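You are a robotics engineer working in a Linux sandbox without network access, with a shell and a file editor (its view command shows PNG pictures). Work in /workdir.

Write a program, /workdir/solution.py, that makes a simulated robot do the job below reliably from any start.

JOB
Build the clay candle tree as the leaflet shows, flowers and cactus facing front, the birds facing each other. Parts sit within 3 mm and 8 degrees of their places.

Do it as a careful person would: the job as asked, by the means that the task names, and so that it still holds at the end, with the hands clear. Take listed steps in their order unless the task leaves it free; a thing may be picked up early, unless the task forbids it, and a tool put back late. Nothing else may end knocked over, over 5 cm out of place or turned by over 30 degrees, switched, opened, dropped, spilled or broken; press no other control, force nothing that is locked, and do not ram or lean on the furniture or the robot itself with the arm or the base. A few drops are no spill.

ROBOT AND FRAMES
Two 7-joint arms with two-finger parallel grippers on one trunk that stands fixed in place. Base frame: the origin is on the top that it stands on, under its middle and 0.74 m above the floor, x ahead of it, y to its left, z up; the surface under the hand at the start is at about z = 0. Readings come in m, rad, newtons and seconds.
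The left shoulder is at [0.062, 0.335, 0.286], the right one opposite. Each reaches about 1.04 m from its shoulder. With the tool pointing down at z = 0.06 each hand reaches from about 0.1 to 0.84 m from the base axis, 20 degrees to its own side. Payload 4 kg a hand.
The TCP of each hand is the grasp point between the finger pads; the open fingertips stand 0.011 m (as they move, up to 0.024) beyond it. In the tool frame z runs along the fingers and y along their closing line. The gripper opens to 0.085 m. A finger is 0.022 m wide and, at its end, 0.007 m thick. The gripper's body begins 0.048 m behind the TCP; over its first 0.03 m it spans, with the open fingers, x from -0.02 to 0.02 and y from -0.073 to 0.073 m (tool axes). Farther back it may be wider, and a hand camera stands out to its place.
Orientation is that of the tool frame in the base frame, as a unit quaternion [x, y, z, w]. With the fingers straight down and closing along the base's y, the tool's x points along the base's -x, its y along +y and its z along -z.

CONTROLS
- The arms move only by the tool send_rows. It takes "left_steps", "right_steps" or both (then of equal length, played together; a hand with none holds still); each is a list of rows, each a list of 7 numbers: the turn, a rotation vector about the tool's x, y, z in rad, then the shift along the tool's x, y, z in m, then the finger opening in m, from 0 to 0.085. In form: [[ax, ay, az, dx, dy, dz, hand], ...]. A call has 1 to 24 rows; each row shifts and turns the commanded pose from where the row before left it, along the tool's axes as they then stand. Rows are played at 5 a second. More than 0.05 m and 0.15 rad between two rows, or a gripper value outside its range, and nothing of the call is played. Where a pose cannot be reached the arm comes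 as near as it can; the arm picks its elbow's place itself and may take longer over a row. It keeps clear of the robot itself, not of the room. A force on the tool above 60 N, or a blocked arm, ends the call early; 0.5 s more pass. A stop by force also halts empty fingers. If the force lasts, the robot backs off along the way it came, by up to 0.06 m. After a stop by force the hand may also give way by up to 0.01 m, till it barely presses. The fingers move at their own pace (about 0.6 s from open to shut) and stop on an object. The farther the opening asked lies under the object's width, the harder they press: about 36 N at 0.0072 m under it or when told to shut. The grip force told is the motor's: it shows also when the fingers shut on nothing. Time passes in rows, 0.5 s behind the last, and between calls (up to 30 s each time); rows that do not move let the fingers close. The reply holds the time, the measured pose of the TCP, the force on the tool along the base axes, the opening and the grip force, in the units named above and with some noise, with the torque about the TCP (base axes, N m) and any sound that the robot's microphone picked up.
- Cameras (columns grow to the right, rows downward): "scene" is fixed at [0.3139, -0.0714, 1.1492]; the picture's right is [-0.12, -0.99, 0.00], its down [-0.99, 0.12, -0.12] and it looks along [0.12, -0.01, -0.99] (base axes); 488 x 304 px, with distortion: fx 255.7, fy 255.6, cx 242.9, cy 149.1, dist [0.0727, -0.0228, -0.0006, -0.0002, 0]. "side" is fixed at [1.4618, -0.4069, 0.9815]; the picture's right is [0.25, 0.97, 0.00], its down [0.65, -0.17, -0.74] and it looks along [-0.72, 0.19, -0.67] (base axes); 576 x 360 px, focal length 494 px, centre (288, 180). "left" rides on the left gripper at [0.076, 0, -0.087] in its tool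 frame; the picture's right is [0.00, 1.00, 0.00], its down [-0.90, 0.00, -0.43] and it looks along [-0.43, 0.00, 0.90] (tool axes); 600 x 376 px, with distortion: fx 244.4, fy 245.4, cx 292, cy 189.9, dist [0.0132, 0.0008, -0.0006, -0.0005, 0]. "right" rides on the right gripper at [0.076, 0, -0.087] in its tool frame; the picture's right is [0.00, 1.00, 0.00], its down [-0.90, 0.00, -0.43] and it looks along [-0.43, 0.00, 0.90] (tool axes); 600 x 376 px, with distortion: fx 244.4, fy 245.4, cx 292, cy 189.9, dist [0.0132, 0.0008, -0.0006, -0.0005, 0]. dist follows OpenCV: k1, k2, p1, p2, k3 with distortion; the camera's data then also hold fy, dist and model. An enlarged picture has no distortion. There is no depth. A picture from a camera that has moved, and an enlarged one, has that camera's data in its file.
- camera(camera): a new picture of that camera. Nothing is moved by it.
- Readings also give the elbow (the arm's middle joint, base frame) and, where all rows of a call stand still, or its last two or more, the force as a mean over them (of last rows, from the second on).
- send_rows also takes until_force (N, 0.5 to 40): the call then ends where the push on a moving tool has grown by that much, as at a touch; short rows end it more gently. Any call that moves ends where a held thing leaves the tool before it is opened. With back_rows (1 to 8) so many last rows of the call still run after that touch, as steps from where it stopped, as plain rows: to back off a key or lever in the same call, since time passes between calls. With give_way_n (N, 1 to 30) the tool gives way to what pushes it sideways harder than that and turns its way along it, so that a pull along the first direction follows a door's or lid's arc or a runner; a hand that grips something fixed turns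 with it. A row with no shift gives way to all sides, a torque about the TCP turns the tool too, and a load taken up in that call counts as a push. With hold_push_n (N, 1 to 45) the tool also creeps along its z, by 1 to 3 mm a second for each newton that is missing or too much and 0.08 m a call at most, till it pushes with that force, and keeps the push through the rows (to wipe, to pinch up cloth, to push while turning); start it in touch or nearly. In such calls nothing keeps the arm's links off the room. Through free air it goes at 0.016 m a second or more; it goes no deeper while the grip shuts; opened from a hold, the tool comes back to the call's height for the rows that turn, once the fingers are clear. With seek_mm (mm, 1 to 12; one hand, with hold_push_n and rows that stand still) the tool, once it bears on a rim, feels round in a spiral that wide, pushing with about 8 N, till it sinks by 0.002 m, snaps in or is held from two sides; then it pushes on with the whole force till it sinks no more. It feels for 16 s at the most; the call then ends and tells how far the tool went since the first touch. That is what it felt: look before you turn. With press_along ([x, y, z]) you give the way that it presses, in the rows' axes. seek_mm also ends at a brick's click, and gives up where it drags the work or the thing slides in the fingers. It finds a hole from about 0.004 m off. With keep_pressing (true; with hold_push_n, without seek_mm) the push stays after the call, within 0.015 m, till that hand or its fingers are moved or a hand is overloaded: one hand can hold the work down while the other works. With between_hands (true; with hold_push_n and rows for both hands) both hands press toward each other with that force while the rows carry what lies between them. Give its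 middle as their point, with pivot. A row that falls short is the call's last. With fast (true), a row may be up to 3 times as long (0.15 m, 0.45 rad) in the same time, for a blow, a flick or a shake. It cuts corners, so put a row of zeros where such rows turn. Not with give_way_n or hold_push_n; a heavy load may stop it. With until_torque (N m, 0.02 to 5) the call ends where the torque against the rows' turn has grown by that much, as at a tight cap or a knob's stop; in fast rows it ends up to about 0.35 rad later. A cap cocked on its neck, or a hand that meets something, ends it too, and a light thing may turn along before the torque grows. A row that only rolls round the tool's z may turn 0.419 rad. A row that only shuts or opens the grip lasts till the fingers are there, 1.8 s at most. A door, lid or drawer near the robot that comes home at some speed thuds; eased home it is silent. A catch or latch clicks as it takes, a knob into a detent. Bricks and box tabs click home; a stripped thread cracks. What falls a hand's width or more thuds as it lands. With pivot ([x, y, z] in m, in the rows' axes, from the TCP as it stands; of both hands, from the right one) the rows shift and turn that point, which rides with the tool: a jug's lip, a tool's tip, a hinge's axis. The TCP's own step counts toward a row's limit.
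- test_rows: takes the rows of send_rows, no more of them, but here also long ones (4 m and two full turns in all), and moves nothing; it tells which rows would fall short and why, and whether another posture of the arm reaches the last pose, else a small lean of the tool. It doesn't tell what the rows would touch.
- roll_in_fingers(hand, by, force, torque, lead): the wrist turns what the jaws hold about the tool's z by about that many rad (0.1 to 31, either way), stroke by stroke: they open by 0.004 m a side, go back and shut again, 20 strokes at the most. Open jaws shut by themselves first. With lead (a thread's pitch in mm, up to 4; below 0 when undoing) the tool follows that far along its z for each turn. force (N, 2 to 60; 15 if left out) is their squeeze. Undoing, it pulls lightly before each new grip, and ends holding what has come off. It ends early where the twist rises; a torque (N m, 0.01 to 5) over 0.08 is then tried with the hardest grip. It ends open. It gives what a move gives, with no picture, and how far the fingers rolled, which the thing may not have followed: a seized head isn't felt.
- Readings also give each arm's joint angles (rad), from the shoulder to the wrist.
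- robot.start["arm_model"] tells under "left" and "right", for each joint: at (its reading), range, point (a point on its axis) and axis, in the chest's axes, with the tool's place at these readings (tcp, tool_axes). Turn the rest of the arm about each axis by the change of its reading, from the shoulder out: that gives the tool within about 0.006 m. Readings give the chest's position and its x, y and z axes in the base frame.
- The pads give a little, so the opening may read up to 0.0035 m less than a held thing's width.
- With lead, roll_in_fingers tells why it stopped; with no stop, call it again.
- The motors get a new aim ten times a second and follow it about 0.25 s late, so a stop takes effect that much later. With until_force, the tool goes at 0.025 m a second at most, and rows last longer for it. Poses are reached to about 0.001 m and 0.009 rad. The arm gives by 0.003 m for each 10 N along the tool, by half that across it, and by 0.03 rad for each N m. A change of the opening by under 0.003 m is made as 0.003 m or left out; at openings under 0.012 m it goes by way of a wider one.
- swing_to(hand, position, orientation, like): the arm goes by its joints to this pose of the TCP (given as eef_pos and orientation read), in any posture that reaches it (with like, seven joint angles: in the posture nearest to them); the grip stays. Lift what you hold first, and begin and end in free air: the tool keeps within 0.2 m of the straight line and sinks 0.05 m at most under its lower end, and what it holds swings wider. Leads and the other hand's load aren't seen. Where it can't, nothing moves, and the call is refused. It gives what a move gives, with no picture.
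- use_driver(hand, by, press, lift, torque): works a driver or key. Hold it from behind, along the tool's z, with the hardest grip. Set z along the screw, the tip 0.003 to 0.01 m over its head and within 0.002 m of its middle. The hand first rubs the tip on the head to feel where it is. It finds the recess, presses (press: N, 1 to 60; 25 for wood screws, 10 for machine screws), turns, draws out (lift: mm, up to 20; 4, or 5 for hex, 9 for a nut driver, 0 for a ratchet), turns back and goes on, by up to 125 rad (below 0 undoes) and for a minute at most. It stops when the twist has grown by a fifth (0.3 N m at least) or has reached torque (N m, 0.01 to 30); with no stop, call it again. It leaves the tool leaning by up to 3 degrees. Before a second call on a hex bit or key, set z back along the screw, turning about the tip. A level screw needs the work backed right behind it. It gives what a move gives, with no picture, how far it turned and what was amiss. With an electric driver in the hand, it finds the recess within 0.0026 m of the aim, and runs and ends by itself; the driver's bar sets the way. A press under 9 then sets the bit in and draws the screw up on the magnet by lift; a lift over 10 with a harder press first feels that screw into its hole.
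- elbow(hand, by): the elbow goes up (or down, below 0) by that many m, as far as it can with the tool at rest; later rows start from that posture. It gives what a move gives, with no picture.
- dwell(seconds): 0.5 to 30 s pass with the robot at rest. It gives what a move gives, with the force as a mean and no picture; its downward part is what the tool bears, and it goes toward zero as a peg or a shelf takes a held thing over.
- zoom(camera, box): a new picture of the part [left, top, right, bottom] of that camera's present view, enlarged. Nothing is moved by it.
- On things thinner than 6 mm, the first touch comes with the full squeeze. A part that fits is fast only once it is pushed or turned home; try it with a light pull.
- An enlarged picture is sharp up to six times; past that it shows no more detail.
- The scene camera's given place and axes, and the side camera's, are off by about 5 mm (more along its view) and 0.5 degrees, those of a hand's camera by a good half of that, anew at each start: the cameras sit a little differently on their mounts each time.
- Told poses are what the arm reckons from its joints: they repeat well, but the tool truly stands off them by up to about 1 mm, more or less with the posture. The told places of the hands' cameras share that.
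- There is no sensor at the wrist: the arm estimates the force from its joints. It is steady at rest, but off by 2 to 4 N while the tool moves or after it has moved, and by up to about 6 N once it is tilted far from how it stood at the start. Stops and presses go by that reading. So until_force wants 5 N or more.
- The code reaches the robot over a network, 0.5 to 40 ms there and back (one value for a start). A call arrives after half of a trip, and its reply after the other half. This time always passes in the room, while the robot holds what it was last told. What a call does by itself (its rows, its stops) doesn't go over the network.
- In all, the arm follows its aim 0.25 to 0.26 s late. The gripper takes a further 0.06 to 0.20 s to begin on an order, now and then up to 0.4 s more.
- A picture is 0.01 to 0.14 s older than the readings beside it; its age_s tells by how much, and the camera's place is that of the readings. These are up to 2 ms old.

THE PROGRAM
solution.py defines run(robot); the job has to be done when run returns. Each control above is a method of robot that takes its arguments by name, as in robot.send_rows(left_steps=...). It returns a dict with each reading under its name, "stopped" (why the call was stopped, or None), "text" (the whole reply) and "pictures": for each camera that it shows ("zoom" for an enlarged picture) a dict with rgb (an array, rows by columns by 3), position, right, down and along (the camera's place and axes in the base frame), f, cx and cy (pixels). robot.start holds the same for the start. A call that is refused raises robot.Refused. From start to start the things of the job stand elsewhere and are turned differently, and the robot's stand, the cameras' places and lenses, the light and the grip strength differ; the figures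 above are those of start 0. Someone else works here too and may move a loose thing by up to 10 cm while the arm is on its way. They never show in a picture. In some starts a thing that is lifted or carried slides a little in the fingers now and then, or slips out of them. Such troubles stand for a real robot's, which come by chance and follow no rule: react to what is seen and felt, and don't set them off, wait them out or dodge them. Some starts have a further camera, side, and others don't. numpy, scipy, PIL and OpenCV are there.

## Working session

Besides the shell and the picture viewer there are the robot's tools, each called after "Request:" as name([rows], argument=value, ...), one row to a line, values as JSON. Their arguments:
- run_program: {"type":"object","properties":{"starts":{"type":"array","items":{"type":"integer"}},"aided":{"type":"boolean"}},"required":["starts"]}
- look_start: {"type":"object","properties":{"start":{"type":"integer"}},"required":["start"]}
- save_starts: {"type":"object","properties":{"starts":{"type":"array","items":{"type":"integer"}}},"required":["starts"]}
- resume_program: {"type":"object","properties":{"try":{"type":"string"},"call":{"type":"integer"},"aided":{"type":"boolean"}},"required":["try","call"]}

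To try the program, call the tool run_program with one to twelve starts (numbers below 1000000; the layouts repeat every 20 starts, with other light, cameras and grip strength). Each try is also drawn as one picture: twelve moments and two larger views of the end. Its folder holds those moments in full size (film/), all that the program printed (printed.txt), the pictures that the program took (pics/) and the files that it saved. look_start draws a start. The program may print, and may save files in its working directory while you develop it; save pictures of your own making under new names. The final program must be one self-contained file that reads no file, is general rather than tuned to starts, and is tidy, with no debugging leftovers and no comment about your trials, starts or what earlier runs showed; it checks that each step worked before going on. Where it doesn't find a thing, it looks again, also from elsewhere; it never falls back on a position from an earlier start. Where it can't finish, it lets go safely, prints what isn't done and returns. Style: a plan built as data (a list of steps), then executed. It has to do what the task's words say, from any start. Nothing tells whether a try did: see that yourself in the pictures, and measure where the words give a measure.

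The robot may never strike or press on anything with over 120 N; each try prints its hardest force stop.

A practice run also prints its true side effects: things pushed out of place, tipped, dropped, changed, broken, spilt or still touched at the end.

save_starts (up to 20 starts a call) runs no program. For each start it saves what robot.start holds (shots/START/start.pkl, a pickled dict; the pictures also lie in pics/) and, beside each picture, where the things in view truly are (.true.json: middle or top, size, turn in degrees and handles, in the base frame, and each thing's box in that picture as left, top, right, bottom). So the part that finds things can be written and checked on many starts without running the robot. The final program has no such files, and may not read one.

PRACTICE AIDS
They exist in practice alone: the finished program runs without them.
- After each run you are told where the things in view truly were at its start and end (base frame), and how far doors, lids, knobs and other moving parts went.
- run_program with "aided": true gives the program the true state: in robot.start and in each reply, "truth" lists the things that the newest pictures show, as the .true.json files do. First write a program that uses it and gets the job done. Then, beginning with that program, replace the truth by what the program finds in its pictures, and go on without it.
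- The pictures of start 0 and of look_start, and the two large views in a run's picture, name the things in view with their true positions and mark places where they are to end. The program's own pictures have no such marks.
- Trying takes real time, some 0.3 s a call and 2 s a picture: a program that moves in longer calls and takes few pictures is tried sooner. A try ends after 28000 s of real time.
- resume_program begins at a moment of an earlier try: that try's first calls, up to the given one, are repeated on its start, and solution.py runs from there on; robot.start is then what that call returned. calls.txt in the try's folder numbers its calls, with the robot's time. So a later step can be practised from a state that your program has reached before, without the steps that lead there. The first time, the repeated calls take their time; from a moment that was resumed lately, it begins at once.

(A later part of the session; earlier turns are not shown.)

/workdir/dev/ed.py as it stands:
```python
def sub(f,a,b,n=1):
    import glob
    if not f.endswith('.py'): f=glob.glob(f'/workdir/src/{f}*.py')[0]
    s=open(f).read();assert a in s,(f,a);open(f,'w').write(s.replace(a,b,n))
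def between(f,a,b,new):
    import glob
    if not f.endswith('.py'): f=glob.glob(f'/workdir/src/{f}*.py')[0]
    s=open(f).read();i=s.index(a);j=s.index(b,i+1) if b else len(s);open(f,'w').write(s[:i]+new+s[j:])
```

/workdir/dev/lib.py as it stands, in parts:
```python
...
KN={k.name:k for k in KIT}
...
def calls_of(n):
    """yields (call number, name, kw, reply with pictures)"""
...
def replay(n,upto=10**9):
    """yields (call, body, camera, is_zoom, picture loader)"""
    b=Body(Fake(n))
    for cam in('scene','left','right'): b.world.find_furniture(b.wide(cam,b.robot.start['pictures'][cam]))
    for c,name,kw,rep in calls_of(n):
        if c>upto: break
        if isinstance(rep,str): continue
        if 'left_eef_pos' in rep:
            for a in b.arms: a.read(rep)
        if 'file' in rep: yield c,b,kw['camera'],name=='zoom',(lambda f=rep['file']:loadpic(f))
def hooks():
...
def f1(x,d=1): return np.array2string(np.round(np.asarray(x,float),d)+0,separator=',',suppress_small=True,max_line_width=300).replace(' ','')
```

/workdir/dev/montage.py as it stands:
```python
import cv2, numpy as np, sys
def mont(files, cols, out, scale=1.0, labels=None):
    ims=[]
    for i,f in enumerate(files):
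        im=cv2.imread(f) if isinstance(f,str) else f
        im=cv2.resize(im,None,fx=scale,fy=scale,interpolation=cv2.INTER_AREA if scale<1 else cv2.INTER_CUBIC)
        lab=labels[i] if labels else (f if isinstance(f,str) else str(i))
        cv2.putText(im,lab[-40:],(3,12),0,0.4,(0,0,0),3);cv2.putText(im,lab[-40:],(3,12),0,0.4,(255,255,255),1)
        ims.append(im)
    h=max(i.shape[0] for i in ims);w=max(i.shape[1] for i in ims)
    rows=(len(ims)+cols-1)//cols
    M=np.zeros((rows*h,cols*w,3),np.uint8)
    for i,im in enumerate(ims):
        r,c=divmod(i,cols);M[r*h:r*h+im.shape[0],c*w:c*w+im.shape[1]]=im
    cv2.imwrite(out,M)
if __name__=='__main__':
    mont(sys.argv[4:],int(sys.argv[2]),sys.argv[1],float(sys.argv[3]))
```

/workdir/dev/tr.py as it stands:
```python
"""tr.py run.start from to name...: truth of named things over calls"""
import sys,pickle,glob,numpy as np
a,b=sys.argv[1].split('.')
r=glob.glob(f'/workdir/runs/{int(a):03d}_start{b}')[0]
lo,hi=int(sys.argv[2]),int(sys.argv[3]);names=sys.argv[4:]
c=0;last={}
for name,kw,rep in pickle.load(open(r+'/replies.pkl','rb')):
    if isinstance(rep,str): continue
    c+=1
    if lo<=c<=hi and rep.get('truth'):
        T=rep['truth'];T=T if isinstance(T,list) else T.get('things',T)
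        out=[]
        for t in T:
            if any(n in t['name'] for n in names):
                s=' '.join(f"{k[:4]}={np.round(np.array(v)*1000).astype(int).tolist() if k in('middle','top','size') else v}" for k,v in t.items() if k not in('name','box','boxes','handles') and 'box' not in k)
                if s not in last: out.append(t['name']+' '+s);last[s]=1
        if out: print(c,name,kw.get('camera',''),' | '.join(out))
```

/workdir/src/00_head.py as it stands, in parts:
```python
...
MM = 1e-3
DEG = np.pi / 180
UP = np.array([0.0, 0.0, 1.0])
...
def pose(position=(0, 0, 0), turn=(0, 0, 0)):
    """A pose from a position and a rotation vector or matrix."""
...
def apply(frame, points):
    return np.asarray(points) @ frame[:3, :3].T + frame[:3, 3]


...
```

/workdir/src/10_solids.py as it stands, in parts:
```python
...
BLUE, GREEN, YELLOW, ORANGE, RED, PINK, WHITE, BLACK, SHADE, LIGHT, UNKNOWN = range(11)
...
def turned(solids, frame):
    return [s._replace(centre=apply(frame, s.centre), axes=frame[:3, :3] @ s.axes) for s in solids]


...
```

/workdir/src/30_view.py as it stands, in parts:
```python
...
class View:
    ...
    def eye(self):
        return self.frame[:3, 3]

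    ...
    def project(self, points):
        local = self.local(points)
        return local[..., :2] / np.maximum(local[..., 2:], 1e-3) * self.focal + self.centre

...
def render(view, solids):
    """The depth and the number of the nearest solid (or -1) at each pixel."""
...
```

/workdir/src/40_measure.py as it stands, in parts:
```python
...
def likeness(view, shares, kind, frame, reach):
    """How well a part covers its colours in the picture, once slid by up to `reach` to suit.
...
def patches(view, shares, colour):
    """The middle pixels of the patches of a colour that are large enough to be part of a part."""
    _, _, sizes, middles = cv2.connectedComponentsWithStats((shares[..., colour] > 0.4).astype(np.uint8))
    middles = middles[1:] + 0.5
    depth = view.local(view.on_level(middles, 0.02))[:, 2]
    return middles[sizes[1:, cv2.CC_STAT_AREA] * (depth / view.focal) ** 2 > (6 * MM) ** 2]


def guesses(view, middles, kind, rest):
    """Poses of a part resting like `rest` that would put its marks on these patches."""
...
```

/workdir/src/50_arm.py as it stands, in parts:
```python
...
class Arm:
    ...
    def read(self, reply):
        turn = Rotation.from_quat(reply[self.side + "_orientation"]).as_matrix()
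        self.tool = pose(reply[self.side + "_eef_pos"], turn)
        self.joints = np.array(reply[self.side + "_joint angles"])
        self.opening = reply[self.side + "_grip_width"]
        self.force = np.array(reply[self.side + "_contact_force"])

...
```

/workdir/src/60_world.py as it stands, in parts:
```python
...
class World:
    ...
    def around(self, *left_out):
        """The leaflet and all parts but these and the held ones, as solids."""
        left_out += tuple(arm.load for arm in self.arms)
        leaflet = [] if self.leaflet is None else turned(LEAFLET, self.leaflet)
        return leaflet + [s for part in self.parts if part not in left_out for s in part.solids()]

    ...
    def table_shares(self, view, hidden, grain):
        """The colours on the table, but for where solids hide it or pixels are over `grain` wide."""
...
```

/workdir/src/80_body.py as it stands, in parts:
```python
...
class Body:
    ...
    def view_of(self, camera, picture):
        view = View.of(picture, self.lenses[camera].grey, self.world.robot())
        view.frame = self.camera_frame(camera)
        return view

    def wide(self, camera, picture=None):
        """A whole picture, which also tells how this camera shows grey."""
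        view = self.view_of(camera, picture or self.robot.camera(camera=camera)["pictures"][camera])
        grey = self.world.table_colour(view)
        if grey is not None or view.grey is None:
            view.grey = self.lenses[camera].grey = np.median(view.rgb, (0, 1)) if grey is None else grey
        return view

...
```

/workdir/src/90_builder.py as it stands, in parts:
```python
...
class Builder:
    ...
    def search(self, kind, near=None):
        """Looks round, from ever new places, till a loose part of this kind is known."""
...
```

```bash
cd /workdir; cat > dev/sum.py <<'E'
"""sum.py run [starts]: short account of what went wrong"""
import sys,glob,re
n=int(sys.argv[1])
for r in sorted(glob.glob(f'/workdir/runs/{n:03d}_start*'),key=lambda r:int(r.split('start')[-1].split('_')[0])):
    s=r.split('start')[-1]
    if sys.argv[2:] and s not in sys.argv[2:]: continue
    L=open(r+'/log.txt').read().split('\n');out=[];step='';stops=0;placed=0
    for l in L:
        w=l.split()
        if len(w)<3: continue
        if w[2]=='STEP': step=l.split('STEP ')[1].split(' cpu')[0]
        elif w[2]=='PLACED': placed+=1
        elif w[2]=='STOPPED':
            if 'as was asked' in l: t=f'touch({step})'
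            else: t=f'{w[0]}:STOP '+l.split('): ')[-1][:28]
            out.append(t)
        elif w[2] in('SETBACK','EVENT','REFUSED'): out.append(f"{w[0]}:"+('' if w[2]=='SETBACK' else w[2][0]+' ')+' '.join(w[3:]).replace('.,',',').replace('.]',']').replace('clay ','')[:90]+(f' ({step})' if w[2]=='SETBACK' else ''))
        elif 'Error' in l: out.append(l[:150])
    o2=[]
    for t in out:
        k=t.split(':',1)[-1]
        if o2 and o2[-1][1]==k: o2[-1][2]+=1
        else: o2.append([t,k,1])
    print(f'== {s}: placed {placed};',L[-2].split(None,0)[0].strip() if len(L)>1 else '','|',' | '.join(t+(f' x{c}' if c>1 else '') for t,k,c in o2))
E
python3 dev/sum.py 12 | cut -c1-900
```

```text
== 0: placed 16; 482  694.1 END cpu 147 | touch(left pineapple) x2 | touch(long bough) x4 | touch(top candle) x2 | 444:E candle cup [458,-234,211] -> [456,-232,210] yaw 79.0 79.0 tilt 0 | touch(top candle) x5 | 464:the part does not go on (top candle) | 473:the hand cannot get there (top candle) x2
== 1: placed 9; 275  418.3 END cpu 84 | touch(right pineapple) x2 | 241:E short bough [662,-224,25] -> [665,-168,25] yaw 126.0 129.0 tilt 0 | 242:the short bough is not where it was (short bough) | 256:no short bough is to be seen (short bough) x2
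== 2: placed 0; 36   53.1 END cpu 20 | 36:there is no way to take it (cactus) x3
== 3: placed 19; 535  794.2 END cpu 181 | touch(long bough) x4 | 259:E tall bead [425,-249,21] -> [447,-185,21] yaw -118.0 -118.0 tilt 0 | 262:the fingers missed the part (tall bead) | touch(right candle) x2 | 504:E candle cup [402,-293,136] -> [402,-296,133] yaw -12.0 -12.0 tilt 2 | touch(right candle) x2 | 512:E candle cup [401,-294,136] -> [404,-295,133] yaw -11.0 -11.0 tilt 2 | touch(right candle) x3 | 524:the part does not go on (right candle) | 532:E candle cup [402,-291,139] -> [404,-292,135] yaw -11.0 -11.0 tilt 5
== 4: placed 19; 481  668.1 END cpu 134 | 435:E candle cup [447,-378,138] -> [446,-376,143] yaw -23.0 -23.0 tilt 2 | 436:E candle cup [446,-376,143] -> [447,-377,138] yaw -23.0 -23.0 tilt 0 | touch(right candle) | 456:E candle cup [449,-377,133] -> [447,-377,137] yaw -23.0 -23.0 tilt 2 | touch(right candle) x2 | 464:E pink flower [412,-344,124] -> [410,-343,128] yaw 137.0 137.0 tilt 0 | 464:E pink flower [262,-207,132] -> [260,-205,128] yaw 137.0 137.0 tilt 0 | 464:E candle cup [449,-378,133] -> [447,-377,138] yaw -22.0 -22.0 tilt 0 | 466:E candle cup [447,-377,138] -> [446,-375,139] yaw -22.0 -21.0 tilt 6 | touch(right candle) | 468:E pink flower [261,-206,130] -> [260,-205,126] yaw 137.0 137.0 tilt 1 | 468:E candle cup [447,-376,136] -> [446,-374,149] yaw -20.0 -20.0 tilt 7 | 470:E pink flower [410,-342,129] -> [414,-338,129] yaw 137.0 141.0 tilt 1 | 470:E pink flower [260,-205,126] ->
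== 5: placed 2; 90  142.7 END cpu 143 | 90:there is no free way (right pineapple) x3
== 6: placed 8; 383  559.9 END cpu 111 | touch(left pineapple) | 131:no long bough is to be seen (long bough) | touch(left yellow flower) x2 | touch(tall bead) x7 | 305:the part does not go on (tall bead) | touch(tall bead) x7 | 344:the part does not go on (tall bead) | touch(tall bead) x7 | 383:the part does not go on (tall bead)
== 7: placed 17; 473  685.5 END cpu 153 | touch(long bough) x2 | touch(short bough) | touch(short bead) | 450:E pink flower [419,-285,128] -> [420,-285,124] yaw 139.0 139.0 tilt 2 | 450:E pink flower [266,-151,128] -> [267,-151,132] yaw 138.0 138.0 tilt 2 | 450:E candle cup [457,-318,138] -> [457,-318,133] yaw -60.0 -60.0 tilt 3 | 455:the hand cannot get there (left candle) | 456:E yellow flower [386,-256,119] -> [384,-254,122] yaw 139.0 139.0 tilt 0 | 456:E yellow flower [302,-182,126] -> [300,-180,122] yaw 138.0 138.0 tilt 0 | 456:E pink flower [420,-286,122] -> [418,-285,128] yaw 139.0 138.0 tilt 0 | 456:E pink flower [268,-152,134] -> [266,-150,128] yaw 138.0 138.0 tilt 0 | 456:E candle cup [458,-318,130] -> [455,-318,138] yaw -60.0 -60.0 tilt 0 | 464:the hand cannot get there (left candle) | 465:E pink flower [420,-286,123] -> [417,-285,128] yaw 138.0 138.0 tilt 0 | 465:E pink flowe
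== 8: placed 3; 178  280.0 END cpu 64 | 130:no long bough is to be seen (long bough) x3
== 10: placed 3; 161  239.2 END cpu 54 | 120:no long bough is to be seen (long bough) x3
== 11: placed 8; 372  509.2 END cpu 105 | touch(cactus) | 111:E long bough [416,-233,28] -> [408,-171,28] yaw 80.0 80.0 tilt 0 | 112:E long bough [408,-171,28] -> [404,-141,28] yaw 80.0 79.0 tilt 0 | 117:the long bough is not where it was (long bough) | touch(left yellow flower) x2 | 237:E pink flower [335,-148,128] -> [334,-147,132] yaw 0.0 0.0 tilt 2 | touch(right pink flower) | 238:E pink flower [334,-147,132] -> [336,-147,128] yaw 0.0 0.0 tilt 0 | 241:E pink flower [336,-147,128] -> [334,-147,132] yaw 0.0 0.0 tilt 2 | touch(right pink flower) | 242:E pink flower [334,-147,132] -> [336,-147,128] yaw 0.0 1.0 tilt 0 | touch(tall bead) x7 | 299:the part does not go on (tall bead) | touch(tall bead) x7 | 336:the part does not go on (tall bead) | touch(tall bead) x7 | 372:the part does not go on (tall bead)
== 13: placed 16; 447  685.0 END cpu 157 | 257:no short bough is to be seen (short bough) | 398:the cup is not where it was (right cup) | 435:the hand cannot get there (top candle) x3
```

```bash
cd /workdir; for s in 8 10 6 13 1; do grep READY runs/012_start$s/log.txt | sed 's/_flower/F/g; s/pineapple/pine/g; s/\]0\./]./g' | cut -c1-560; done; sed -n '/STEP short bough/,$p' runs/012_start1/log.txt | cut -c1-150 | head -20; grep -v swing runs/012_start2/log.txt | cut -c1-330 | tail -22
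```

```text
  41   52.5 READY 18 bird[151,78].60 bird[551,-296].60 cactus[364,110].57 candle[163,216].60 candle[96,134].60 cup[-39,97].60 cup[423,-277].60 cup[464,-182].60 foot[339,-109]1.00 pine[310,142].60 pine[84,-35].60 pinkF[233,-29].60 pinkF[526,-219].29 short_bead[193,-69].60 short_bough[569,-213].58 tall_bead[564,-443].60 yellowF[206,31].60 yellowF[564,-155].60
  41   55.2 READY 18 bird[174,-152].53 bird[664,250].60 cactus[463,198].60 candle[196,-34].60 candle[480,449].60 candle[513,348].60 cup[109,-238].60 cup[110,-33].60 cup[731,326].60 foot[342,133]1.00 pine[444,282].60 pine[583,561].53 pinkF[298,-28].60 pinkF[522,184].60 short_bead[241,13].60 tall_bead[6,-97].40 yellowF[313,-94].60 yellowF[590,290].60
  40   54.1 READY 16 bird[543,-393].49 bird[93,46].60 cactus[133,115].57 candle[188,69].60 candle[22,130].60 candle[643,-318].60 cup[245,181].60 cup[458,-193].60 foot[301,-102]1.00 pine[225,264].60 pinkF[200,-7].60 pinkF[576,-192].58 short_bough[717,-300].52 tall_bead[390,-266].60 yellowF[100,-75].53 yellowF[613,-236].60
  37   54.9 READY 19 bird[165,93].60 bird[478,-352].60 cactus[241,155].60 candle[106,126].60 candle[243,248].60 candle[614,-384].42 cup[438,-246].60 cup[517,-396].60 cup[534,-416].58 foot[285,-171]1.00 long_bough[511,-26].60 pine[116,-33].60 pine[287,22].60 pinkF[195,-33].60 pinkF[567,-241].60 short_bead[518,-152].60 tall_bead[375,-47].60 yellowF[208,44].60 yellowF[611,-220].60
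  34   53.0 READY 19 bird[137,64].60 bird[627,-333].60 cactus[315,121].60 candle[42,80].60 candle[537,-497].60 candle[71,-55].60 cup[314,-32].60 cup[432,-73].60 cup[763,-390].40 foot[355,-216]1.00 long_bough[477,-11].57 pine[290,26].60 pinkF[242,-57].60 pinkF[512,-307].60 short_bead[143,-168].60 short_bough[664,-226].60 tall_bead[472,-433].60 yellowF[161,-7].60 yellowF[576,-296].60
 240  342.8 STEP short bough cpu 71
 241  346.6 EVENT short bough [662.,-224.,25.] -> [665.,-168.,25.] yaw 126.0 129.0 tilt 0
 241  346.6   swing r [0.17,0.9,0.,1.13,-0.,1.11,-1.11] off 0.01 [664.,-226.,98.]
 241  346.6   grip r 0.051000000000000004 -> 0.0508 drift [0.,0.,0.][0.,0.,0.]
 242  346.6   notice -short_bough[664,-226]0.60
 242  346.6 SETBACK the short bough is not where it was
 242  346.6 STEP short bough cpu 72
 243  350.6   swing r [-0.2,-0.09,0.,1.94,-0.26,1.35,-1.3] off 0.07 [320.,-302.,319.]
 246  354.3   swing l [0.48,-0.22,0.,2.05,-0.25,1.4,-1.21] off 0.04 [192.,174.,318.]
 248  357.1   swing r [-0.57,0.23,0.,1.59,-0.27,1.27,-1.72] off 0.04 [456.,-488.,319.]
 250  362.2   swing r [-0.82,-0.1,0.,1.95,-0.12,1.53,-0.47] off 0.02 [218.,-442.,320.]
 253  365.9   swing l [1.26,0.13,0.,1.72,-0.27,1.31,-1.46] off 0.09 [89.,-32.,317.]
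 255  370.2   swing r [-0.8,0.71,0.,0.81,-0.13,1.84,-0.53] off 0.03 [453.,-672.,319.]
 256  370.2 SETBACK no short bough is to be seen
 256  370.2 STEP short bough cpu 77
 257  374.5   swing r [-0.6,-0.3,0.,1.55,0.,1.85,-0.52] off 0.00 [214.,-433.,478.]
 258  383.3   swing l [1.45,0.77,0.,0.71,0.25,1.76,1.21] off 0.04 [203.,-231.,318.]
 260  387.2   swing l [1.48,0.05,0.,1.4,0.,1.7,0.94] off 0.09 [88.,1.,435.]
 261  390.1   swing l [1.62,0.4,0.,1.35,0.05,1.65,0.21] off 0.01 [55.,-66.,318.]
 263  392.6   swing l [1.6,0.05,0.,1.4,0.,1.7,0.21] off 0.03 [49.,0.,435.]
   4   10.3   notice +tall_bead[497,-237]0.57 +yellow_flower[587,-233]0.60 +bird[590,-317]0.60 +pink_flower[416,-263]0.55
   7   10.3   furniture [264.,-223.] 134 [543.,-644.] 125
   9   16.0   notice +long_bough[456,-85]0.42 +candle[300,153]0.60 +pink_flower[284,50]0.39
  10   16.0   notice +cactus[326,73]0.60
  16   25.4   notice +bird[197,137]0.60 +candle[159,180]0.60 +pineapple[25,95]0.59 +short_bead[152,272]0.53
  20   31.2   notice +pineapple[121,45]0.53 +yellow_flower[87,-35]0.46
  22   31.2   fit foot 3 agree 0.80 moved [-4.7,-1.8,-0.][-0.,0.,7.2] sd [0.12,0.12,0.48] at [299.8,-156.4,-0.] yaw 7.2 lean 0.0 mount [-2.6,2.4,1.1][-0.1,0.,-0.]
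  22   31.2   fit foot 3 agree 0.86 moved [-0.1,0.1,0.4][-0.,-0.,0.1] sd [0.13,0.13,0.5] at [299.9,-156.2,0.4] yaw -82.7 lean 0.1 mount [-0.,0.4,-0.1][0.,0.,-0.]
  22   31.2 CALIBRATED left [-2.6,2.8,1.][-0.1,0.,-0.] [73.8,-1.1,-86.]
  31   49.3   notice +candle[607,-391]0.42
  35   53.1   notice ~short_bead[366,100]0.57
  36   53.1   fit foot 3 agree 0.88 moved [0.4,-1.,0.3][0.1,0.,0.] sd [0.15,0.08,0.57] at [298.9,-156.8,0.7] yaw -82.7 lean 0.1 mount [-3.2,-1.,0.9][-0.1,-0.1,-0.1]
  36   53.1   fit foot 3 agree 0.88 moved [-0.,-0.1,0.4][-0.,0.,0.1] sd [0.16,0.09,0.58] at [298.8,-156.7,1.1] yaw -82.5 lean 0.1 mount [-0.1,0.3,-0.2][0.,0.,-0.]
  36   53.1 CALIBRATED right [-3.3,-0.7,0.7][-0.1,-0.1,-0.1] [77.,-2.2,-85.6]
  36   53.1 READY 18 bird[197,137]0.60 bird[590,-317]0.60 cactus[326,73]0.60 candle[159,180]0.60 candle[300,151]0.60 candle[607,-391]0.42 cup[116,-237]0.60 cup[388,-353]0.60 foot[299,-157]1.00 long_bough[456,-83]0.60 pineapple[123,45]0.60 pineapple[25,95]0.59 pink_flower[287,50]0.60 pink_flower[422,-271]0.60 short_bead[366,100]0
  36   53.1 STEP cactus cpu 17
  36   53.1 SETBACK there is no way to take it
  36   53.1 STEP cactus cpu 18
  36   53.1 SETBACK there is no way to take it
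  36   53.1 STEP cactus cpu 19
  36   53.1 SETBACK there is no way to take it
  36   53.1 END cpu 20
```

```bash
cd /workdir/dev; python3 - <<'E'
from ed import *
sub('lib.py',"        if 'file' in rep: yield c,b,","        if 'file' in rep and rep['file'] is not None: yield c,b,")
E
cat > t12.py <<'E'
from lib import *
n,name,lo,hi=sys.argv[1],sys.argv[2],int(sys.argv[3]),int(sys.argv[4]);k=KN[name];ims=[]
T=None
for c,nm,kw,rep in calls_of(n):
    if c<=hi and not isinstance(rep,str) and rep.get('truth'): T=[t for t in rep['truth'] if t['name']==name] or T
t=T[0];P=pose((*t['centre'][:2],0),UP*t['yaw']*DEG)
for c,b,cam,z,pic in replay(n,hi):
    if c<lo or cam=='scene': continue
    v=b.view_of(cam,pic()) if z else b.wide(cam,pic())
    sh=b.world.table_shares(v,b.world.around(),2.6*MM);m=likeness(v,sh,k,P,.006)
    if m.visible>.5:
        sol=turned(k.solids,m.pose);d,w=render(v,sol);col=np.array([s.colour for s in sol]+[UNKNOWN])[w]
        val=(v.rgb/v.grey).max(2)[col==WHITE]
        g=guesses(v,patches(v,sh,k.colour),k,np.eye(4));near=[x for x in g if np.linalg.norm(x[:3,3]-P[:3,3])<.015]
        print(c,cam,z,'score %.2f vis %.2f'%m[:2],'grey',f1(v.grey,0),'white val',f1(np.percentile(val,[10,50,90]),2),'guesses',len(g),len(near),[round(float(likeness(v,sh,k,x,.006).score),2) for x in near][:3])
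        px=v.project(apply(P,k.points));lo_,hi_=np.maximum(px.min(0)-20,0).astype(int),(px.max(0)+20).astype(int)
        f=f'/tmp/c{n}_{c}.png';im=v.rgb[lo_[1]:hi_[1],lo_[0]:hi_[0],::-1];s=min(400/im.shape[1],300/im.shape[0]);cv2.imwrite(f,cv2.copyMakeBorder(cv2.resize(im,None,fx=s,fy=s),0,300,0,400,0)[:300,:400])
E
export OMP_NUM_THREADS=1 OPENBLAS_NUM_THREADS=1; rm -f /tmp/c12*; python3 t12.py 12.8 "long bough" 0 41; python3 t12.py 12.10 "long bough" 0 41;  python3 t12.py 12.1 "short bough" 242 260; python3 montage.py /tmp/m.png 3 1 $(ls /tmp/c12.8* | head -3) $(ls /tmp/c12.10* | head -3) $(ls /tmp/c12.1_* | head -3)
```

```text
3 left False score 0.76 vis 0.60 grey [141.,150.,160.] white val [0.51,1.11,1.54] guesses 0 0 []
5 left True score 0.78 vis 0.61 grey [141.,150.,160.] white val [0.55,1.25,1.81] guesses 0 0 []
9 left False score 0.56 vis 0.76 grey [183.,193.,204.] white val [0.4,1.05,1.35] guesses 4 0 []
10 left True score 0.63 vis 0.51 grey [183.,193.,204.] white val [0.45,0.93,1.25] guesses 0 0 []
11 left True score 0.85 vis 0.78 grey [183.,193.,204.] white val [0.4,1.05,1.37] guesses 2 0 []
13 left True score 0.73 vis 0.54 grey [183.,193.,204.] white val [0.47,1.14,1.34] guesses 0 0 []
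38 right False score 0.54 vis 0.66 grey [122.,129.,134.] white val [0.41,0.92,1.65] guesses 4 0 []
39 right True score 0.59 vis 0.64 grey [122.,129.,134.] white val [0.47,1.25,2.03] guesses 0 0 []
41 right True score 0.58 vis 0.62 grey [122.,129.,134.] white val [0.52,1.31,2.09] guesses 0 0 []
4 right False score 0.69 vis 0.70 grey [163.,172.,181.] white val [0.51,1.07,1.44] guesses 6 0 []
6 right True score 0.75 vis 0.70 grey [163.,172.,181.] white val [0.45,1.06,1.47] guesses 0 0 []
16 right False score 0.55 vis 0.53 grey [183.,191.,201.] white val [0.45,0.96,1.38] guesses 4 0 []
17 right True score 0.73 vis 0.55 grey [183.,191.,201.] white val [0.37,0.81,1.27] guesses 0 0 []
20 right True score 0.62 vis 0.55 grey [183.,191.,201.] white val [0.38,0.76,1.27] guesses 8 0 []
38 left False score 0.46 vis 0.52 grey [141.,153.,166.] white val [0.5,1.01,1.57] guesses 4 0 []
242 right False score 0.87 vis 0.98 grey [190.,199.,209.] white val [0.42,1.27,1.34] guesses 2 2 [0.85, 0.72][ WARN:0@4.863] global loadsave.cpp:1063 imwrite_ Unsupported depth image for selected encoder is fallbacked to CV_8U.
[ WARN:0@4.284] global loadsave.cpp:1063 imwrite_ Unsupported depth image for selected encoder is fallbacked to CV_8U.
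[ WARN:0@5.044] global loadsave.cpp:1063 imwrite_ Unsupported depth image for selected encoder is fallbacked to CV_8U.
```

View /tmp/m.png

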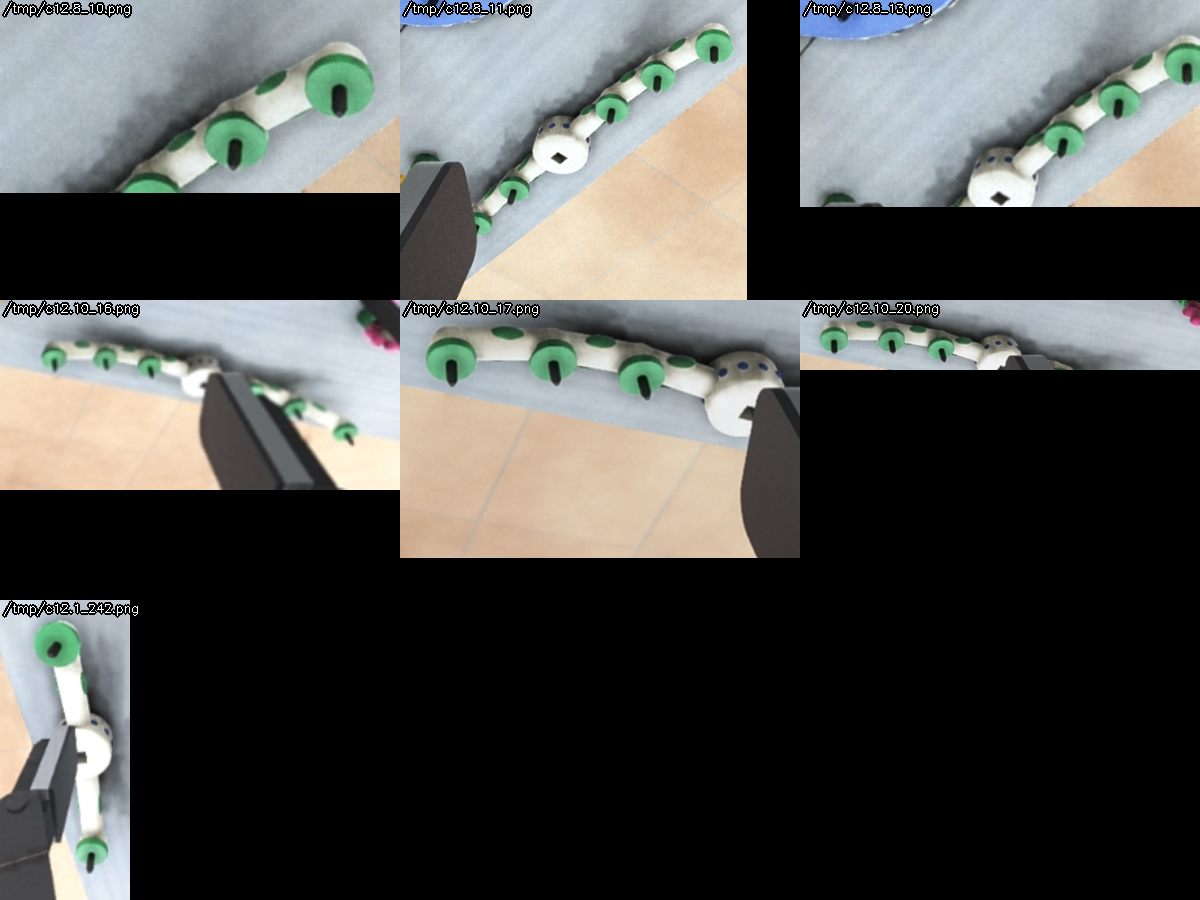

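```bash
cd /workdir; cat > dev/acc.py <<'E'
import sys,glob,re,numpy as np,collections
n=int(sys.argv[1]);D=collections.defaultdict(list);Y=collections.defaultdict(list)
num=lambda s:np.array(eval(s))
for r in sorted(glob.glob(f'/workdir/runs/{n:03d}_start*')):
    step=None;hands=[];t=0
    for l in open(r+'/log.txt'):
        if ' STEP ' in l: step=l.split('STEP ')[1].split(' cpu')[0];hands=[];t=0
        if 'as was asked' in l: t+=1
        m=re.search(r'in hand (\S+) change (\S+) true (.*) foot (\S+)',l)
        if m and not t: hands.append((l.split()[0],m))
        if ('PLACED' in l or 'does not go on' in l) and hands:
            c,m=hands[-1];kind=step.replace('left ','').replace('right ','').replace('top ','')
            if m[3]!='-' and m[4]!='-':
                e=num(m[3].split()[0])-num(m[4]);D[kind].append(e)
                if 'yaw' in m[3]: Y[kind].append(float(m[3].split()[2]))
            if t and len(sys.argv)>2: print(r.split('start')[-1],c,step,'touches',t,'hand',m[1],'true',m[3],'foot',m[4])
            hands=[]
for k,v in D.items():
    v=np.array(v);print(f'{k:14s} n={len(v):2d} xy rms {np.sqrt((v[:,:2]**2).sum(1).mean()):.1f} max {np.hypot(*v[:,:2].T).max():.1f} z mean {v[:,2].mean():.1f} sd {v[:,2].std():.1f}','yaw',np.round(Y[k]).astype(int).tolist())
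E
python3 dev/acc.py 12 v; grep -h CALIB runs/012_*/log.txt | awk '{print $4,$6}' | paste - - - -
```

```text
0 78 left pineapple touches 2 hand [6.1,-0.4,41.] true [1.2,-1.2,-0.5] tilt 0 foot [0.8,0.5,1.6]
0 130 long bough touches 4 hand [-9.2,-0.3,29.5] true [0.7,-0.1,-0.1] yaw -0.4 tilt 0 foot [0.8,0.2,1.4]
0 434 top candle touches 7 hand [1.7,-0.4,48.7] true - foot [0.9,-0.3,1.]
1 93 right pineapple touches 2 hand [6.4,-0.4,41.3] true [-2.,0.1,0.] tilt 0 foot [-0.9,-0.6,1.4]
11 54 cactus touches 1 hand [8.8,0.2,28.6] true [-0.9,-0.8,-2.1] yaw 0.4 tilt 0 foot [0.2,-0.6,0.4]
11 163 left yellow flower touches 2 hand [3.7,-0.1,27.8] true [-2.1,-0.9,1.] yaw 0.2 tilt 1 foot [0.5,-0.2,2.4]
11 234 right pink flower touches 2 hand [3.6,0.,28.] true [-0.9,-1.7,0.7] yaw -0.5 tilt 1 foot [1.1,-1.4,1.8]
11 265 tall bead touches 7 hand [16.9,-0.1,44.] true [5.2,0.4,3.8] yaw -2.9 tilt 9 foot [1.6,-1.2,2.4]
11 304 tall bead touches 7 hand [19.3,-0.,45.4] true [5.1,-0.8,4.1] yaw -13.1 tilt 9 foot [0.3,-1.3,2.]
11 341 tall bead touches 7 hand [19.3,0.,45.4] true [5.,-2.,3.6] yaw -17.3 tilt 9 foot [1.2,-1.2,2.3]
3 129 long bough touches 4 hand [-9.5,-0.1,29.] true [0.8,-0.6,-0.8] yaw -0.3 tilt 0 foot [0.9,-1.1,0.5]
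3 494 right candle touches 7 hand [2.3,-0.2,48.] true - foot [0.1,-0.6,0.8]
4 452 right candle touches 5 hand [1.7,0.2,51.1] true - foot [1.5,-1.6,0.8]
6 82 left pineapple touches 1 hand [6.9,-0.5,41.1] true [-2.8,0.4,-0.2] tilt 0 foot [-1.3,0.3,1.9]
6 175 left yellow flower touches 2 hand [3.6,0.1,28.6] true [0.9,1.,1.2] yaw 0.4 tilt 0 foot [-0.4,-0.8,2.7]
6 271 tall bead touches 7 hand [18.3,-0.6,44.3] true [1.9,3.4,3.2] yaw -2.0 tilt 8 foot [-0.2,0.3,2.5]
6 310 tall bead touches 7 hand [18.3,-0.6,44.3] true [1.6,3.4,3.] yaw -3.5 tilt 8 foot [-0.1,-0.3,1.8]
6 349 tall bead touches 7 hand [18.4,-0.6,44.] true [1.9,3.,3.5] yaw -5.3 tilt 8 foot [-0.4,-1.1,1.8]
7 133 long bough touches 2 hand [-9.,0.1,29.3] true [0.9,-0.5,0.1] yaw 0.2 tilt 0 foot [1.7,-0.5,0.7]
7 275 short bough touches 1 hand [0.,0.3,27.8] true [-0.2,-0.6,-1.3] yaw -0.5 tilt 0 foot [-1.1,0.6,0.9]
7 297 short bead touches 1 hand [-1.2,-0.8,26.5] true [2.6,-0.6,0.5] yaw -0.6 tilt 1 foot [1.3,-0.6,0.4]
cactus         n=11 xy rms 0.9 max 1.2 z mean -2.5 sd 0.6 yaw [0, 0, 0, 0, 1, 0, -1, 0, -1, -1, 0]
pineapple      n=21 xy rms 1.2 max 2.1 z mean -1.3 sd 0.5 yaw []
long bough     n= 8 xy rms 0.9 max 1.2 z mean -1.0 sd 0.6 yaw [0, 0, 0, 0, 0, 0, 0, 0]
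yellow flower  n=16 xy rms 1.4 max 2.7 z mean -1.0 sd 0.6 yaw [0, 0, 0, 0, 0, 0, 0, 0, 0, 0, 0, 0, 0, 0, 0, 0]
pink flower    n=16 xy rms 1.2 max 2.0 z mean -0.8 sd 0.6 yaw [0, 0, 0, 0, -1, 0, 0, 0, 0, 0, 0, 0, 0, 0, 0, 0]
tall bead      n=12 xy rms 3.1 max 4.8 z mean 0.0 sd 1.4 yaw [-3, 0, -3, -13, -17, 0, -1, -2, -2, -4, -5, -1]
short bough    n= 5 xy rms 1.3 max 2.1 z mean -1.7 sd 0.7 yaw [0, 0, 0, 0, 0]
short bead     n= 5 xy rms 1.3 max 1.9 z mean -0.5 sd 0.7 yaw [0, -1, 0, 0, -1]
bird           n=10 xy rms 1.3 max 1.7 z mean -1.3 sd 0.5 yaw [0, 0, 0, 0, 0, 0, 0, 0, 0, 0]
cup            n=10 xy rms 1.0 max 1.5 z mean -0.7 sd 0.6 yaw []
left [78.7,1.9,-83.4]	right [76.4,-3.4,-82.5]	left [76.,-0.8,-86.3]	right [76.2,-4.3,-84.4]
right [80.8,-0.3,-88.8]	left [75.6,-2.8,-88.]	right [74.7,2.8,-82.4]	left [79.1,-2.,-89.4]
left [77.6,1.3,-85.6]	right [77.2,-2.4,-83.8]	left [73.8,-1.1,-86.]	right [77.,-2.2,-85.6]
left [73.3,-1.9,-84.8]	right [74.,-3.5,-86.9]	left [73.5,-0.8,-88.8]	right [76.5,0.1,-89.9]
left [74.7,-1.,-85.8]	right [77.1,0.2,-88.4]	left [73.3,-0.4,-87.3]	right [77.7,-1.1,-83.8]
left [73.,0.9,-89.2]	right [79.2,0.3,-89.1]	left [77.,0.6,-86.]	right [78.6,-0.9,-88.4]
```

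```bash
cd /workdir; awk '/STEP tall bead/{c++} c==1' runs/012_start6/log.txt | grep -v STOPPED | cut -c1-150 | head -28; python3 dev/tr.py 12.6 255 275 tall | cut -c1-150; awk '/STEP long bough/{c++} c==1' runs/012_start0/log.txt | grep -E "straight|PLACED" | cut -c1-120 | tail -n +4 | head -18
```

```text
 254  389.6 STEP tall bead cpu 83
 255  394.0   swing l [-0.2,-0.3,0.,1.55,0.,1.85,1.03] off 0.02 [243.,366.,477.]
 256  396.3   swing r [0.53,0.42,-0.01,1.86,0.22,1.2,0.3] off 0.01 [358.,-224.,177.]
 257  397.6   swing r [0.46,0.67,0.,1.78,0.31,1.16,0.4] off 0.01 [396.,-260.,105.]
 258  398.6   grip r 0.051000000000000004 -> 0.0508 drift [-0.1,-0.,0.2][0.,0.2,-0.]
 260  398.6   fit tall bead 1 agree 0.86 moved [-1.1,-0.4,-0.8][-0.,0.,0.] sd [0.18,0.32,0.38] at [393.4,-266.1,-0.8] yaw -0.0 lean 0.0
 260  398.6   fit tall bead 1 agree 0.98 moved [-0.1,-0.1,-0.2][-0.,0.,1.3] sd [0.17,0.29,0.34] at [393.4,-266.2,-1.] yaw 25.8 lean 0.1
 261  400.4   straight r 1.5 err [0.2,0.2,0.] [-0.2,0.,0.1] F [1.9,-0.2,0.5] 
 262  403.4   straight r 62.1 err [0.2,0.2,-0.] [-0.2,0.,0.1] F [0.4,-0.8,1.4] {'until_force': 8}
 263  404.4   grip r 0 -> 0.0376 drift [-0.,-0.1,-0.1][0.,0.,0.]
 264  404.4   fit tall bead 1 agree 0.72 moved [0.3,0.9,0.][0.,0.,-1.4] sd [0.07,0.07,0.] at [393.3,-265.3,-1.] yaw 24.5 lean 0.1
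 265  405.9   straight r 62.0 err [0.4,0.2,0.6] [-0.1,-0.1,0.3] F [1.3,-0.9,-0.4] 
 266  408.8   swing r [0.8,0.48,0.,1.49,0.19,1.66,0.34] off 0.04 [340.,-129.,268.]
 267  409.8   swing r [0.91,0.47,0.,1.49,0.16,1.68,0.3] off 0.03 [303.,-96.,272.]
 268  409.8   fit tall bead 1 agree 0.41 moved [-0.,0.,-0.][0.1,0.,-5.] sd [0.12,0.04,0.] at [300.8,-101.6,228.5] yaw 34.2 lean 0.2
 268  409.8   fit tall bead 1 agree 0.59 moved [-0.3,-0.1,-4.][5.2,-8.8,2.5] sd [0.28,0.78,0.42] at [300.7,-101.9,224.4] yaw 41.3 lean 10.3
 268  409.8   in hand [18.3,-0.7,44.3] change [-0.3,-0.1,-4.][5.2,-8.8,2.5] true [1.6,2.4,3.9] yaw -2.3 tilt 2 foot [-0.4,-0.4,2.2] yaw -0.1 tilt 0
 269  409.8   fit foot 1 agree 0.83 moved [-0.6,-0.4,-1.4][-0.1,0.,0.2] sd [0.11,0.24,0.31] at [300.2,-102.5,-1.4] yaw 39.3 lean 0.1
 270  411.6   straight r 20.4 err [-0.1,-0.2,0.2] [-0.,-0.,0.1] F [1.7,1.4,-0.9] 
 271  411.6   fit tall bead 1 agree 0.60 moved [0.,-0.1,0.][0.,0.,-0.4] sd [0.1,0.04,0.] at [300.1,-102.4,207.8] yaw 39.0 lean 0.1
 271  411.6   fit tall bead 1 agree 0.60 moved [-0.1,-0.2,-0.1][0.,0.1,0.1] sd [0.33,0.81,0.26] at [300.1,-102.6,207.7] yaw 39.5 lean 0.1
 271  411.6   in hand [18.3,-0.6,44.3] change [0.,-0.1,0.][0.,0.,-0.4] true [1.9,3.4,3.2] yaw -2.0 tilt 8 foot [-0.2,0.3,2.5] yaw -0.3 tilt 0
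 272  411.6   fit foot 2 agree 0.87 moved [0.2,0.1,-1.3][-0.2,0.,-0.1] sd [0.1,0.23,0.27] at [300.3,-102.2,-1.3] yaw 39.2 lean 0.2
 273  413.3   straight r 2.2 err [0.3,0.3,-0.4] [0.1,0.2,-0.2] F [1.9,1.4,-1.4] 
 274  417.0   straight r 23.6 err [-0.4,-0.1,3.4] [0.1,0.2,-0.2] F [-0.3,0.7,0.2] {'until_force': 6}
 275  417.9   straight r 22.6 err [0.8,0.9,0.6] [0.2,-0.3,0.2] F [0.8,0.8,-0.6] 
 276  417.9   fit tall bead 1 agree 0.59 moved [0.,-0.,0.][0.1,0.,0.3] sd [0.1,0.04,0.] at [301.1,-100.8,208.2] yaw 39.8 lean 0.4
 276  417.9   fit tall bead 1 agree 0.61 moved [-0.,-0.,-0.1][0.1,-0.1,1.9] sd [0.32,0.81,0.27] at [301.1,-100.8,208.1] yaw 41.3 lean 0.4
255 swing_to  tall bead cent=[0.393, -0.267, 0.021] size=[38, 38, 42] yaw=-64.0 tilt=0 foot=[0.0, 0.042]
263 send_rows  tall bead cent=[0.393, -0.267, 0.021] size=[38, 38, 42] yaw=-65.0 tilt=0 foot=[0.0, 0.042]
265 send_rows  tall bead cent=[0.393, -0.267, 0.084] size=[38, 38, 42] yaw=-65.0 tilt=0 foot=[0.063, 0.105]
266 swing_to  tall bead cent=[0.337, -0.135, 0.246] size=[38, 38, 42] yaw=-55.0 tilt=2 foot=[0.224, 0.267]
267 swing_to  tall bead cent=[0.301, -0.103, 0.249] size=[38, 38, 42] yaw=-51.0 tilt=2 foot=[0.227, 0.271]
270 send_rows  tall bead cent=[0.302, -0.099, 0.232] size=[38, 38, 42] yaw=-53.0 tilt=8 foot=[0.208, 0.257]
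272 zoom right tall bead cent=[0.302, -0.099, 0.232] size=[38, 38, 42] yaw=-53.0 tilt=8 foot=[0.207, 0.256]
273 send_rows  tall bead cent=[0.302, -0.098, 0.23] size=[38, 38, 42] yaw=-53.0 tilt=8 foot=[0.205, 0.254]
274 send_rows  tall bead cent=[0.301, -0.099, 0.209] size=[38, 38, 42] yaw=-53.0 tilt=8 foot=[0.185, 0.234]
275 send_rows  tall bead cent=[0.303, -0.098, 0.233] size=[38, 38, 42] yaw=-52.0 tilt=8 foot=[0.208, 0.257]
 129  200.4   straight r 19.5 err [0.2,0.3,-0.1] [0.1,-0.1,-0.2] F [0.2,0.3,-1.5] 
 132  201.7   straight r 1.7 err [-0.3,0.3,-0.5] [-0.,0.,-0.2] F [1.,1.7,0.4] 
 133  205.5   straight r 23.5 err [0.3,0.5,0.1] [-0.,0.,-0.2] F [0.9,1.,-1.4] {'until_force': 6}
 134  209.1   straight r 106.8 err [0.5,0.7,52.4] [0.1,-0.1,-0.2] F [1.2,0.5,-1.7] {'until_force': 6}
 135  210.6   straight r 80.3 err [1.1,-0.8,0.2] [0.1,0.,0.2] F [0.3,0.8,-3.2] 
 137  211.7   straight r 2.4 err [0.7,-0.4,-0.1] [0.1,0.,0.3] F [0.6,2.,-1.5] 
 138  215.0   straight r 23.9 err [-0.4,0.2,6.7] [0.1,0.5,0.3] F [-1.9,1.4,-1.2] {'until_force': 6}
 139  215.9   straight r 19.3 err [1.7,-0.6,0.3] [-0.1,-0.7,-0.2] F [1.2,1.4,-2.3] 
 141  216.9   straight r 6.2 err [1.5,-1.,0.6] [-0.1,-0.7,-0.2] F [1.3,0.5,-2.5] 
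 142  217.6   straight r 1.9 err [0.4,0.4,-0.2] [0.,0.2,-0.1] F [1.3,1.1,-1.9] 
 143  221.5   straight r 23.8 err [1.4,-0.3,0.8] [-0.,-0.1,-0.2] F [3.5,1.,-0.3] {'until_force': 6}
 144  225.9   straight r 107.5 err [1.2,-0.4,38.4] [-0.,0.,-0.2] F [2.6,0.3,-2.9] {'until_force': 6}
 145  227.4   straight r 94.3 err [-1.,0.8,0.6] [0.,0.2,0.4] F [0.8,0.9,-2.7] 
 147  228.4   straight r 5.0 err [-0.4,0.8,0.7] [-0.,0.3,0.4] F [0.,1.7,-2.3] 
 148  232.4   straight r 24.7 err [-0.7,-0.9,1.4] [-0.3,0.3,0.2] F [0.4,-2.9,0.] {'until_force': 6}
 149  236.7   straight r 108.1 err [-1.1,-0.6,37.9] [-0.3,0.4,0.2] F [0.2,-1.1,-3.3] {'until_force': 6}
 150  238.3   straight r 94.9 err [0.2,1.7,0.4] [0.2,-0.4,0.2] F [0.9,1.1,-3.2] 
 152  239.3   straight r 6.2 err [0.2,1.6,1.1] [0.2,-0.3,0.1] F [1.3,2.6,-1.7] 
```

```bash
cd /workdir/runs; python3 ../dev/montage.py /tmp/m.png 2 1 012_start6/ov_0264*.jpg 012_start6/ov_0268*.jpg 012_start11/ov_0258*.jpg 012_start11/ov_0262*.jpg 2>&1 | tail -1; grep -E "fit tall|in hand" 012_start11/log.txt | awk '$1>250 && $1<266' | cut -c1-170;  python3 ../dev/tr.py 12.11 255 266 tall | cut -c1-150; for s in 0 13 7 3 4; do awk '/STEP top candle/{c++} c>=1' 012_start$s/log.txt | grep -E "fit candle" | head -5| cut -c1-100; echo; done
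```

```text
 254  351.8   fit tall bead 1 agree 0.98 moved [-1.8,-1.,-1.3][0.,0.,0.] sd [0.37,0.11,0.41] at [220.3,-282.9,-1.3] yaw 0.0 lean 0.0
 254  351.8   fit tall bead 1 agree 0.98 moved [-0.2,-0.1,-0.3][0.,0.,-0.1] sd [0.33,0.1,0.37] at [220.1,-282.9,-1.6] yaw -7.1 lean 0.0
 258  358.4   fit tall bead 1 agree 0.76 moved [1.3,0.3,0.][-0.,0.,0.3] sd [0.08,0.06,0.] at [221.4,-282.8,-1.6] yaw -6.8 lean 0.0
 262  365.6   fit tall bead 1 agree 0.68 moved [-0.,0.,0.][0.1,0.,1.] sd [0.02,0.09,0.] at [232.7,-145.5,229.4] yaw 1.5 lean 0.3
 262  365.6   fit tall bead 1 agree 0.65 moved [-1.9,-0.3,-3.4][2.,-9.,0.5] sd [0.74,0.21,0.39] at [230.7,-145.9,226.] yaw 0.9 lean 9.0
 262  365.6   in hand [16.9,-0.2,44.] change [-1.9,-0.3,-3.4][2.,-9.,0.5] true [4.5,0.7,4.3] yaw -0.9 tilt 0 foot [1.,-1.5,1.8] yaw -0.6 tilt 0
 265  367.5   fit tall bead 1 agree 0.66 moved [0.,-0.1,-0.][-0.,-0.,1.5] sd [0.03,0.1,0.] at [232.8,-146.3,208.2] yaw 1.9 lean 0.3
 265  367.5   fit tall bead 1 agree 0.65 moved [-0.1,-0.1,-0.][-0.1,0.1,2.] sd [0.77,0.21,0.26] at [232.7,-146.3,208.2] yaw 2.4 lean 0.2
 265  367.5   in hand [16.9,-0.1,44.] change [0.,-0.1,-0.][-0.,-0.,1.5] true [5.2,0.4,3.8] yaw -2.9 tilt 9 foot [1.6,-1.2,2.4] yaw -0.3 tilt 0
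255 send_rows  tall bead cent=[0.22, -0.283, 0.021] size=[38, 38, 42] yaw=173.0 tilt=0 foot=[0.0, 0.042]
257 send_rows  tall bead cent=[0.22, -0.284, 0.021] size=[38, 38, 42] yaw=173.0 tilt=0 foot=[0.0, 0.042]
259 send_rows  tall bead cent=[0.22, -0.284, 0.083] size=[38, 38, 42] yaw=173.0 tilt=0 foot=[0.062, 0.104]
260 swing_to  tall bead cent=[0.248, -0.214, 0.247] size=[38, 38, 42] yaw=175.0 tilt=1 foot=[0.225, 0.268]
261 swing_to  tall bead cent=[0.232, -0.146, 0.251] size=[38, 38, 42] yaw=-180.0 tilt=0 foot=[0.23, 0.273]
263 zoom right tall bead cent=[0.232, -0.147, 0.252] size=[38, 38, 42] yaw=-180.0 tilt=0 foot=[0.23, 0.273]
264 send_rows  tall bead cent=[0.238, -0.146, 0.233] size=[38, 38, 42] yaw=179.0 tilt=9 foot=[0.209, 0.257]
266 zoom right tall bead cent=[0.238, -0.146, 0.232] size=[38, 38, 42] yaw=179.0 tilt=9 foot=[0.208, 0.257]
 424  628.9   fit candle 1 agree 0.94 moved [-0.9,1.5,0.1][0.,-0.,0.] sd [0.1,0.26,0.62] at [536.9,-
 428  635.4   fit candle 1 agree 0.85 moved [-0.7,0.2,0.][0.,0.,0.] sd [0.04,0.06,0.] at [536.3,-506
 431  639.8   fit candle 1 agree 0.90 moved [0.1,0.,0.][0.,-0.2,-0.] sd [0.04,0.05,0.] at [455.2,-23
 431  639.8   fit candle 1 agree 0.86 moved [-0.2,1.1,3.3][-2.8,-1.1,-0.] sd [0.5,0.4,1.33] at [454.
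 434  642.4   fit candle 1 agree 0.86 moved [-0.,-0.,0.][-0.,0.,0.] sd [0.04,0.05,0.] at [454.9,-232

 424  656.9   fit candle 1 agree 0.98 moved [1.4,0.9,0.1][-0.,-0.,0.] sd [0.27,0.1,0.61] at [109.,12
 428  663.7   fit candle 1 agree 0.96 moved [-0.1,0.3,0.][0.,0.,0.] sd [0.05,0.04,0.] at [108.9,129.
 431  669.2   fit candle 1 agree 0.86 moved [0.,-0.1,-0.][0.,0.,0.] sd [0.05,0.05,0.] at [284.2,-171
 431  669.2   fit candle 1 agree 0.89 moved [3.2,0.9,6.8][-1.2,4.2,0.] sd [0.49,0.44,1.26] at [286.6
 437  675.1   fit candle 1 agree 0.82 moved [0.,-0.1,-0.][-0.2,-0.1,-0.] sd [0.05,0.05,0.] at [284.3

 422  623.7   fit candle 1 agree 0.99 moved [0.9,1.2,0.2][-0.,-0.,0.] sd [0.27,0.1,0.62] at [192.8,6
 426  630.6   fit candle 1 agree 0.90 moved [0.5,0.2,-0.][0.,0.,0.] sd [0.05,0.04,0.] at [193.3,64.4
 429  636.0   fit candle 1 agree 0.94 moved [-0.,0.,0.][0.1,0.,-0.] sd [0.04,0.05,0.] at [342.7,-218
 429  636.0   fit candle 1 agree 0.94 moved [1.6,0.5,3.7][-0.5,2.4,0.] sd [0.46,0.4,1.19] at [343.9,
 432  638.5   fit candle 1 agree 0.96 moved [-0.,0.,0.][0.,0.,-0.] sd [0.04,0.05,0.] at [341.4,-217.

 443  681.2   fit candle 1 agree 0.77 moved [-0.3,-0.8,0.4][-0.,-0.,0.] sd [0.08,0.28,0.65] at [444.
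 447  687.8   fit candle 1 agree 0.73 moved [0.3,0.4,0.][0.,0.,0.] sd [0.04,0.06,0.] at [444.4,-433.
 451  693.8   fit candle 1 agree 0.91 moved [-0.1,0.,-0.][0.,0.1,0.] sd [0.05,0.04,0.] at [298.,-181
 451  693.8   fit candle 1 agree 0.94 moved [-0.1,-0.7,1.][0.2,0.1,0.] sd [0.37,0.38,1.07] at [298.5
 454  696.3   fit candle 1 agree 0.91 moved [0.,-0.,0.][-0.,-0.,-0.] sd [0.05,0.04,0.] at [298.,-180

 399  555.5   fit candle 1 agree 0.88 moved [-1.3,-2.3,0.8][-0.,0.1,0.] sd [0.16,0.29,0.6] at [45.2,
 403  562.8   fit candle 1 agree 0.77 moved [0.6,0.2,0.][0.,0.,0.] sd [0.06,0.06,0.] at [45.8,-77.3,
 407  572.6   fit candle 1 agree 0.92 moved [-0.,0.,0.][-0.,-0.,-0.] sd [0.03,0.05,0.] at [335.3,-27
 407  572.6   fit candle 1 agree 0.94 moved [-1.2,-1.2,2.2][0.7,-0.7,0.] sd [0.58,0.3,0.95] at [333.
 410  575.0   fit candle 1 agree 0.63 moved [0.1,-0.1,-0.][-0.3,-0.3,-0.1] sd [0.03,0.06,0.] at [336
```

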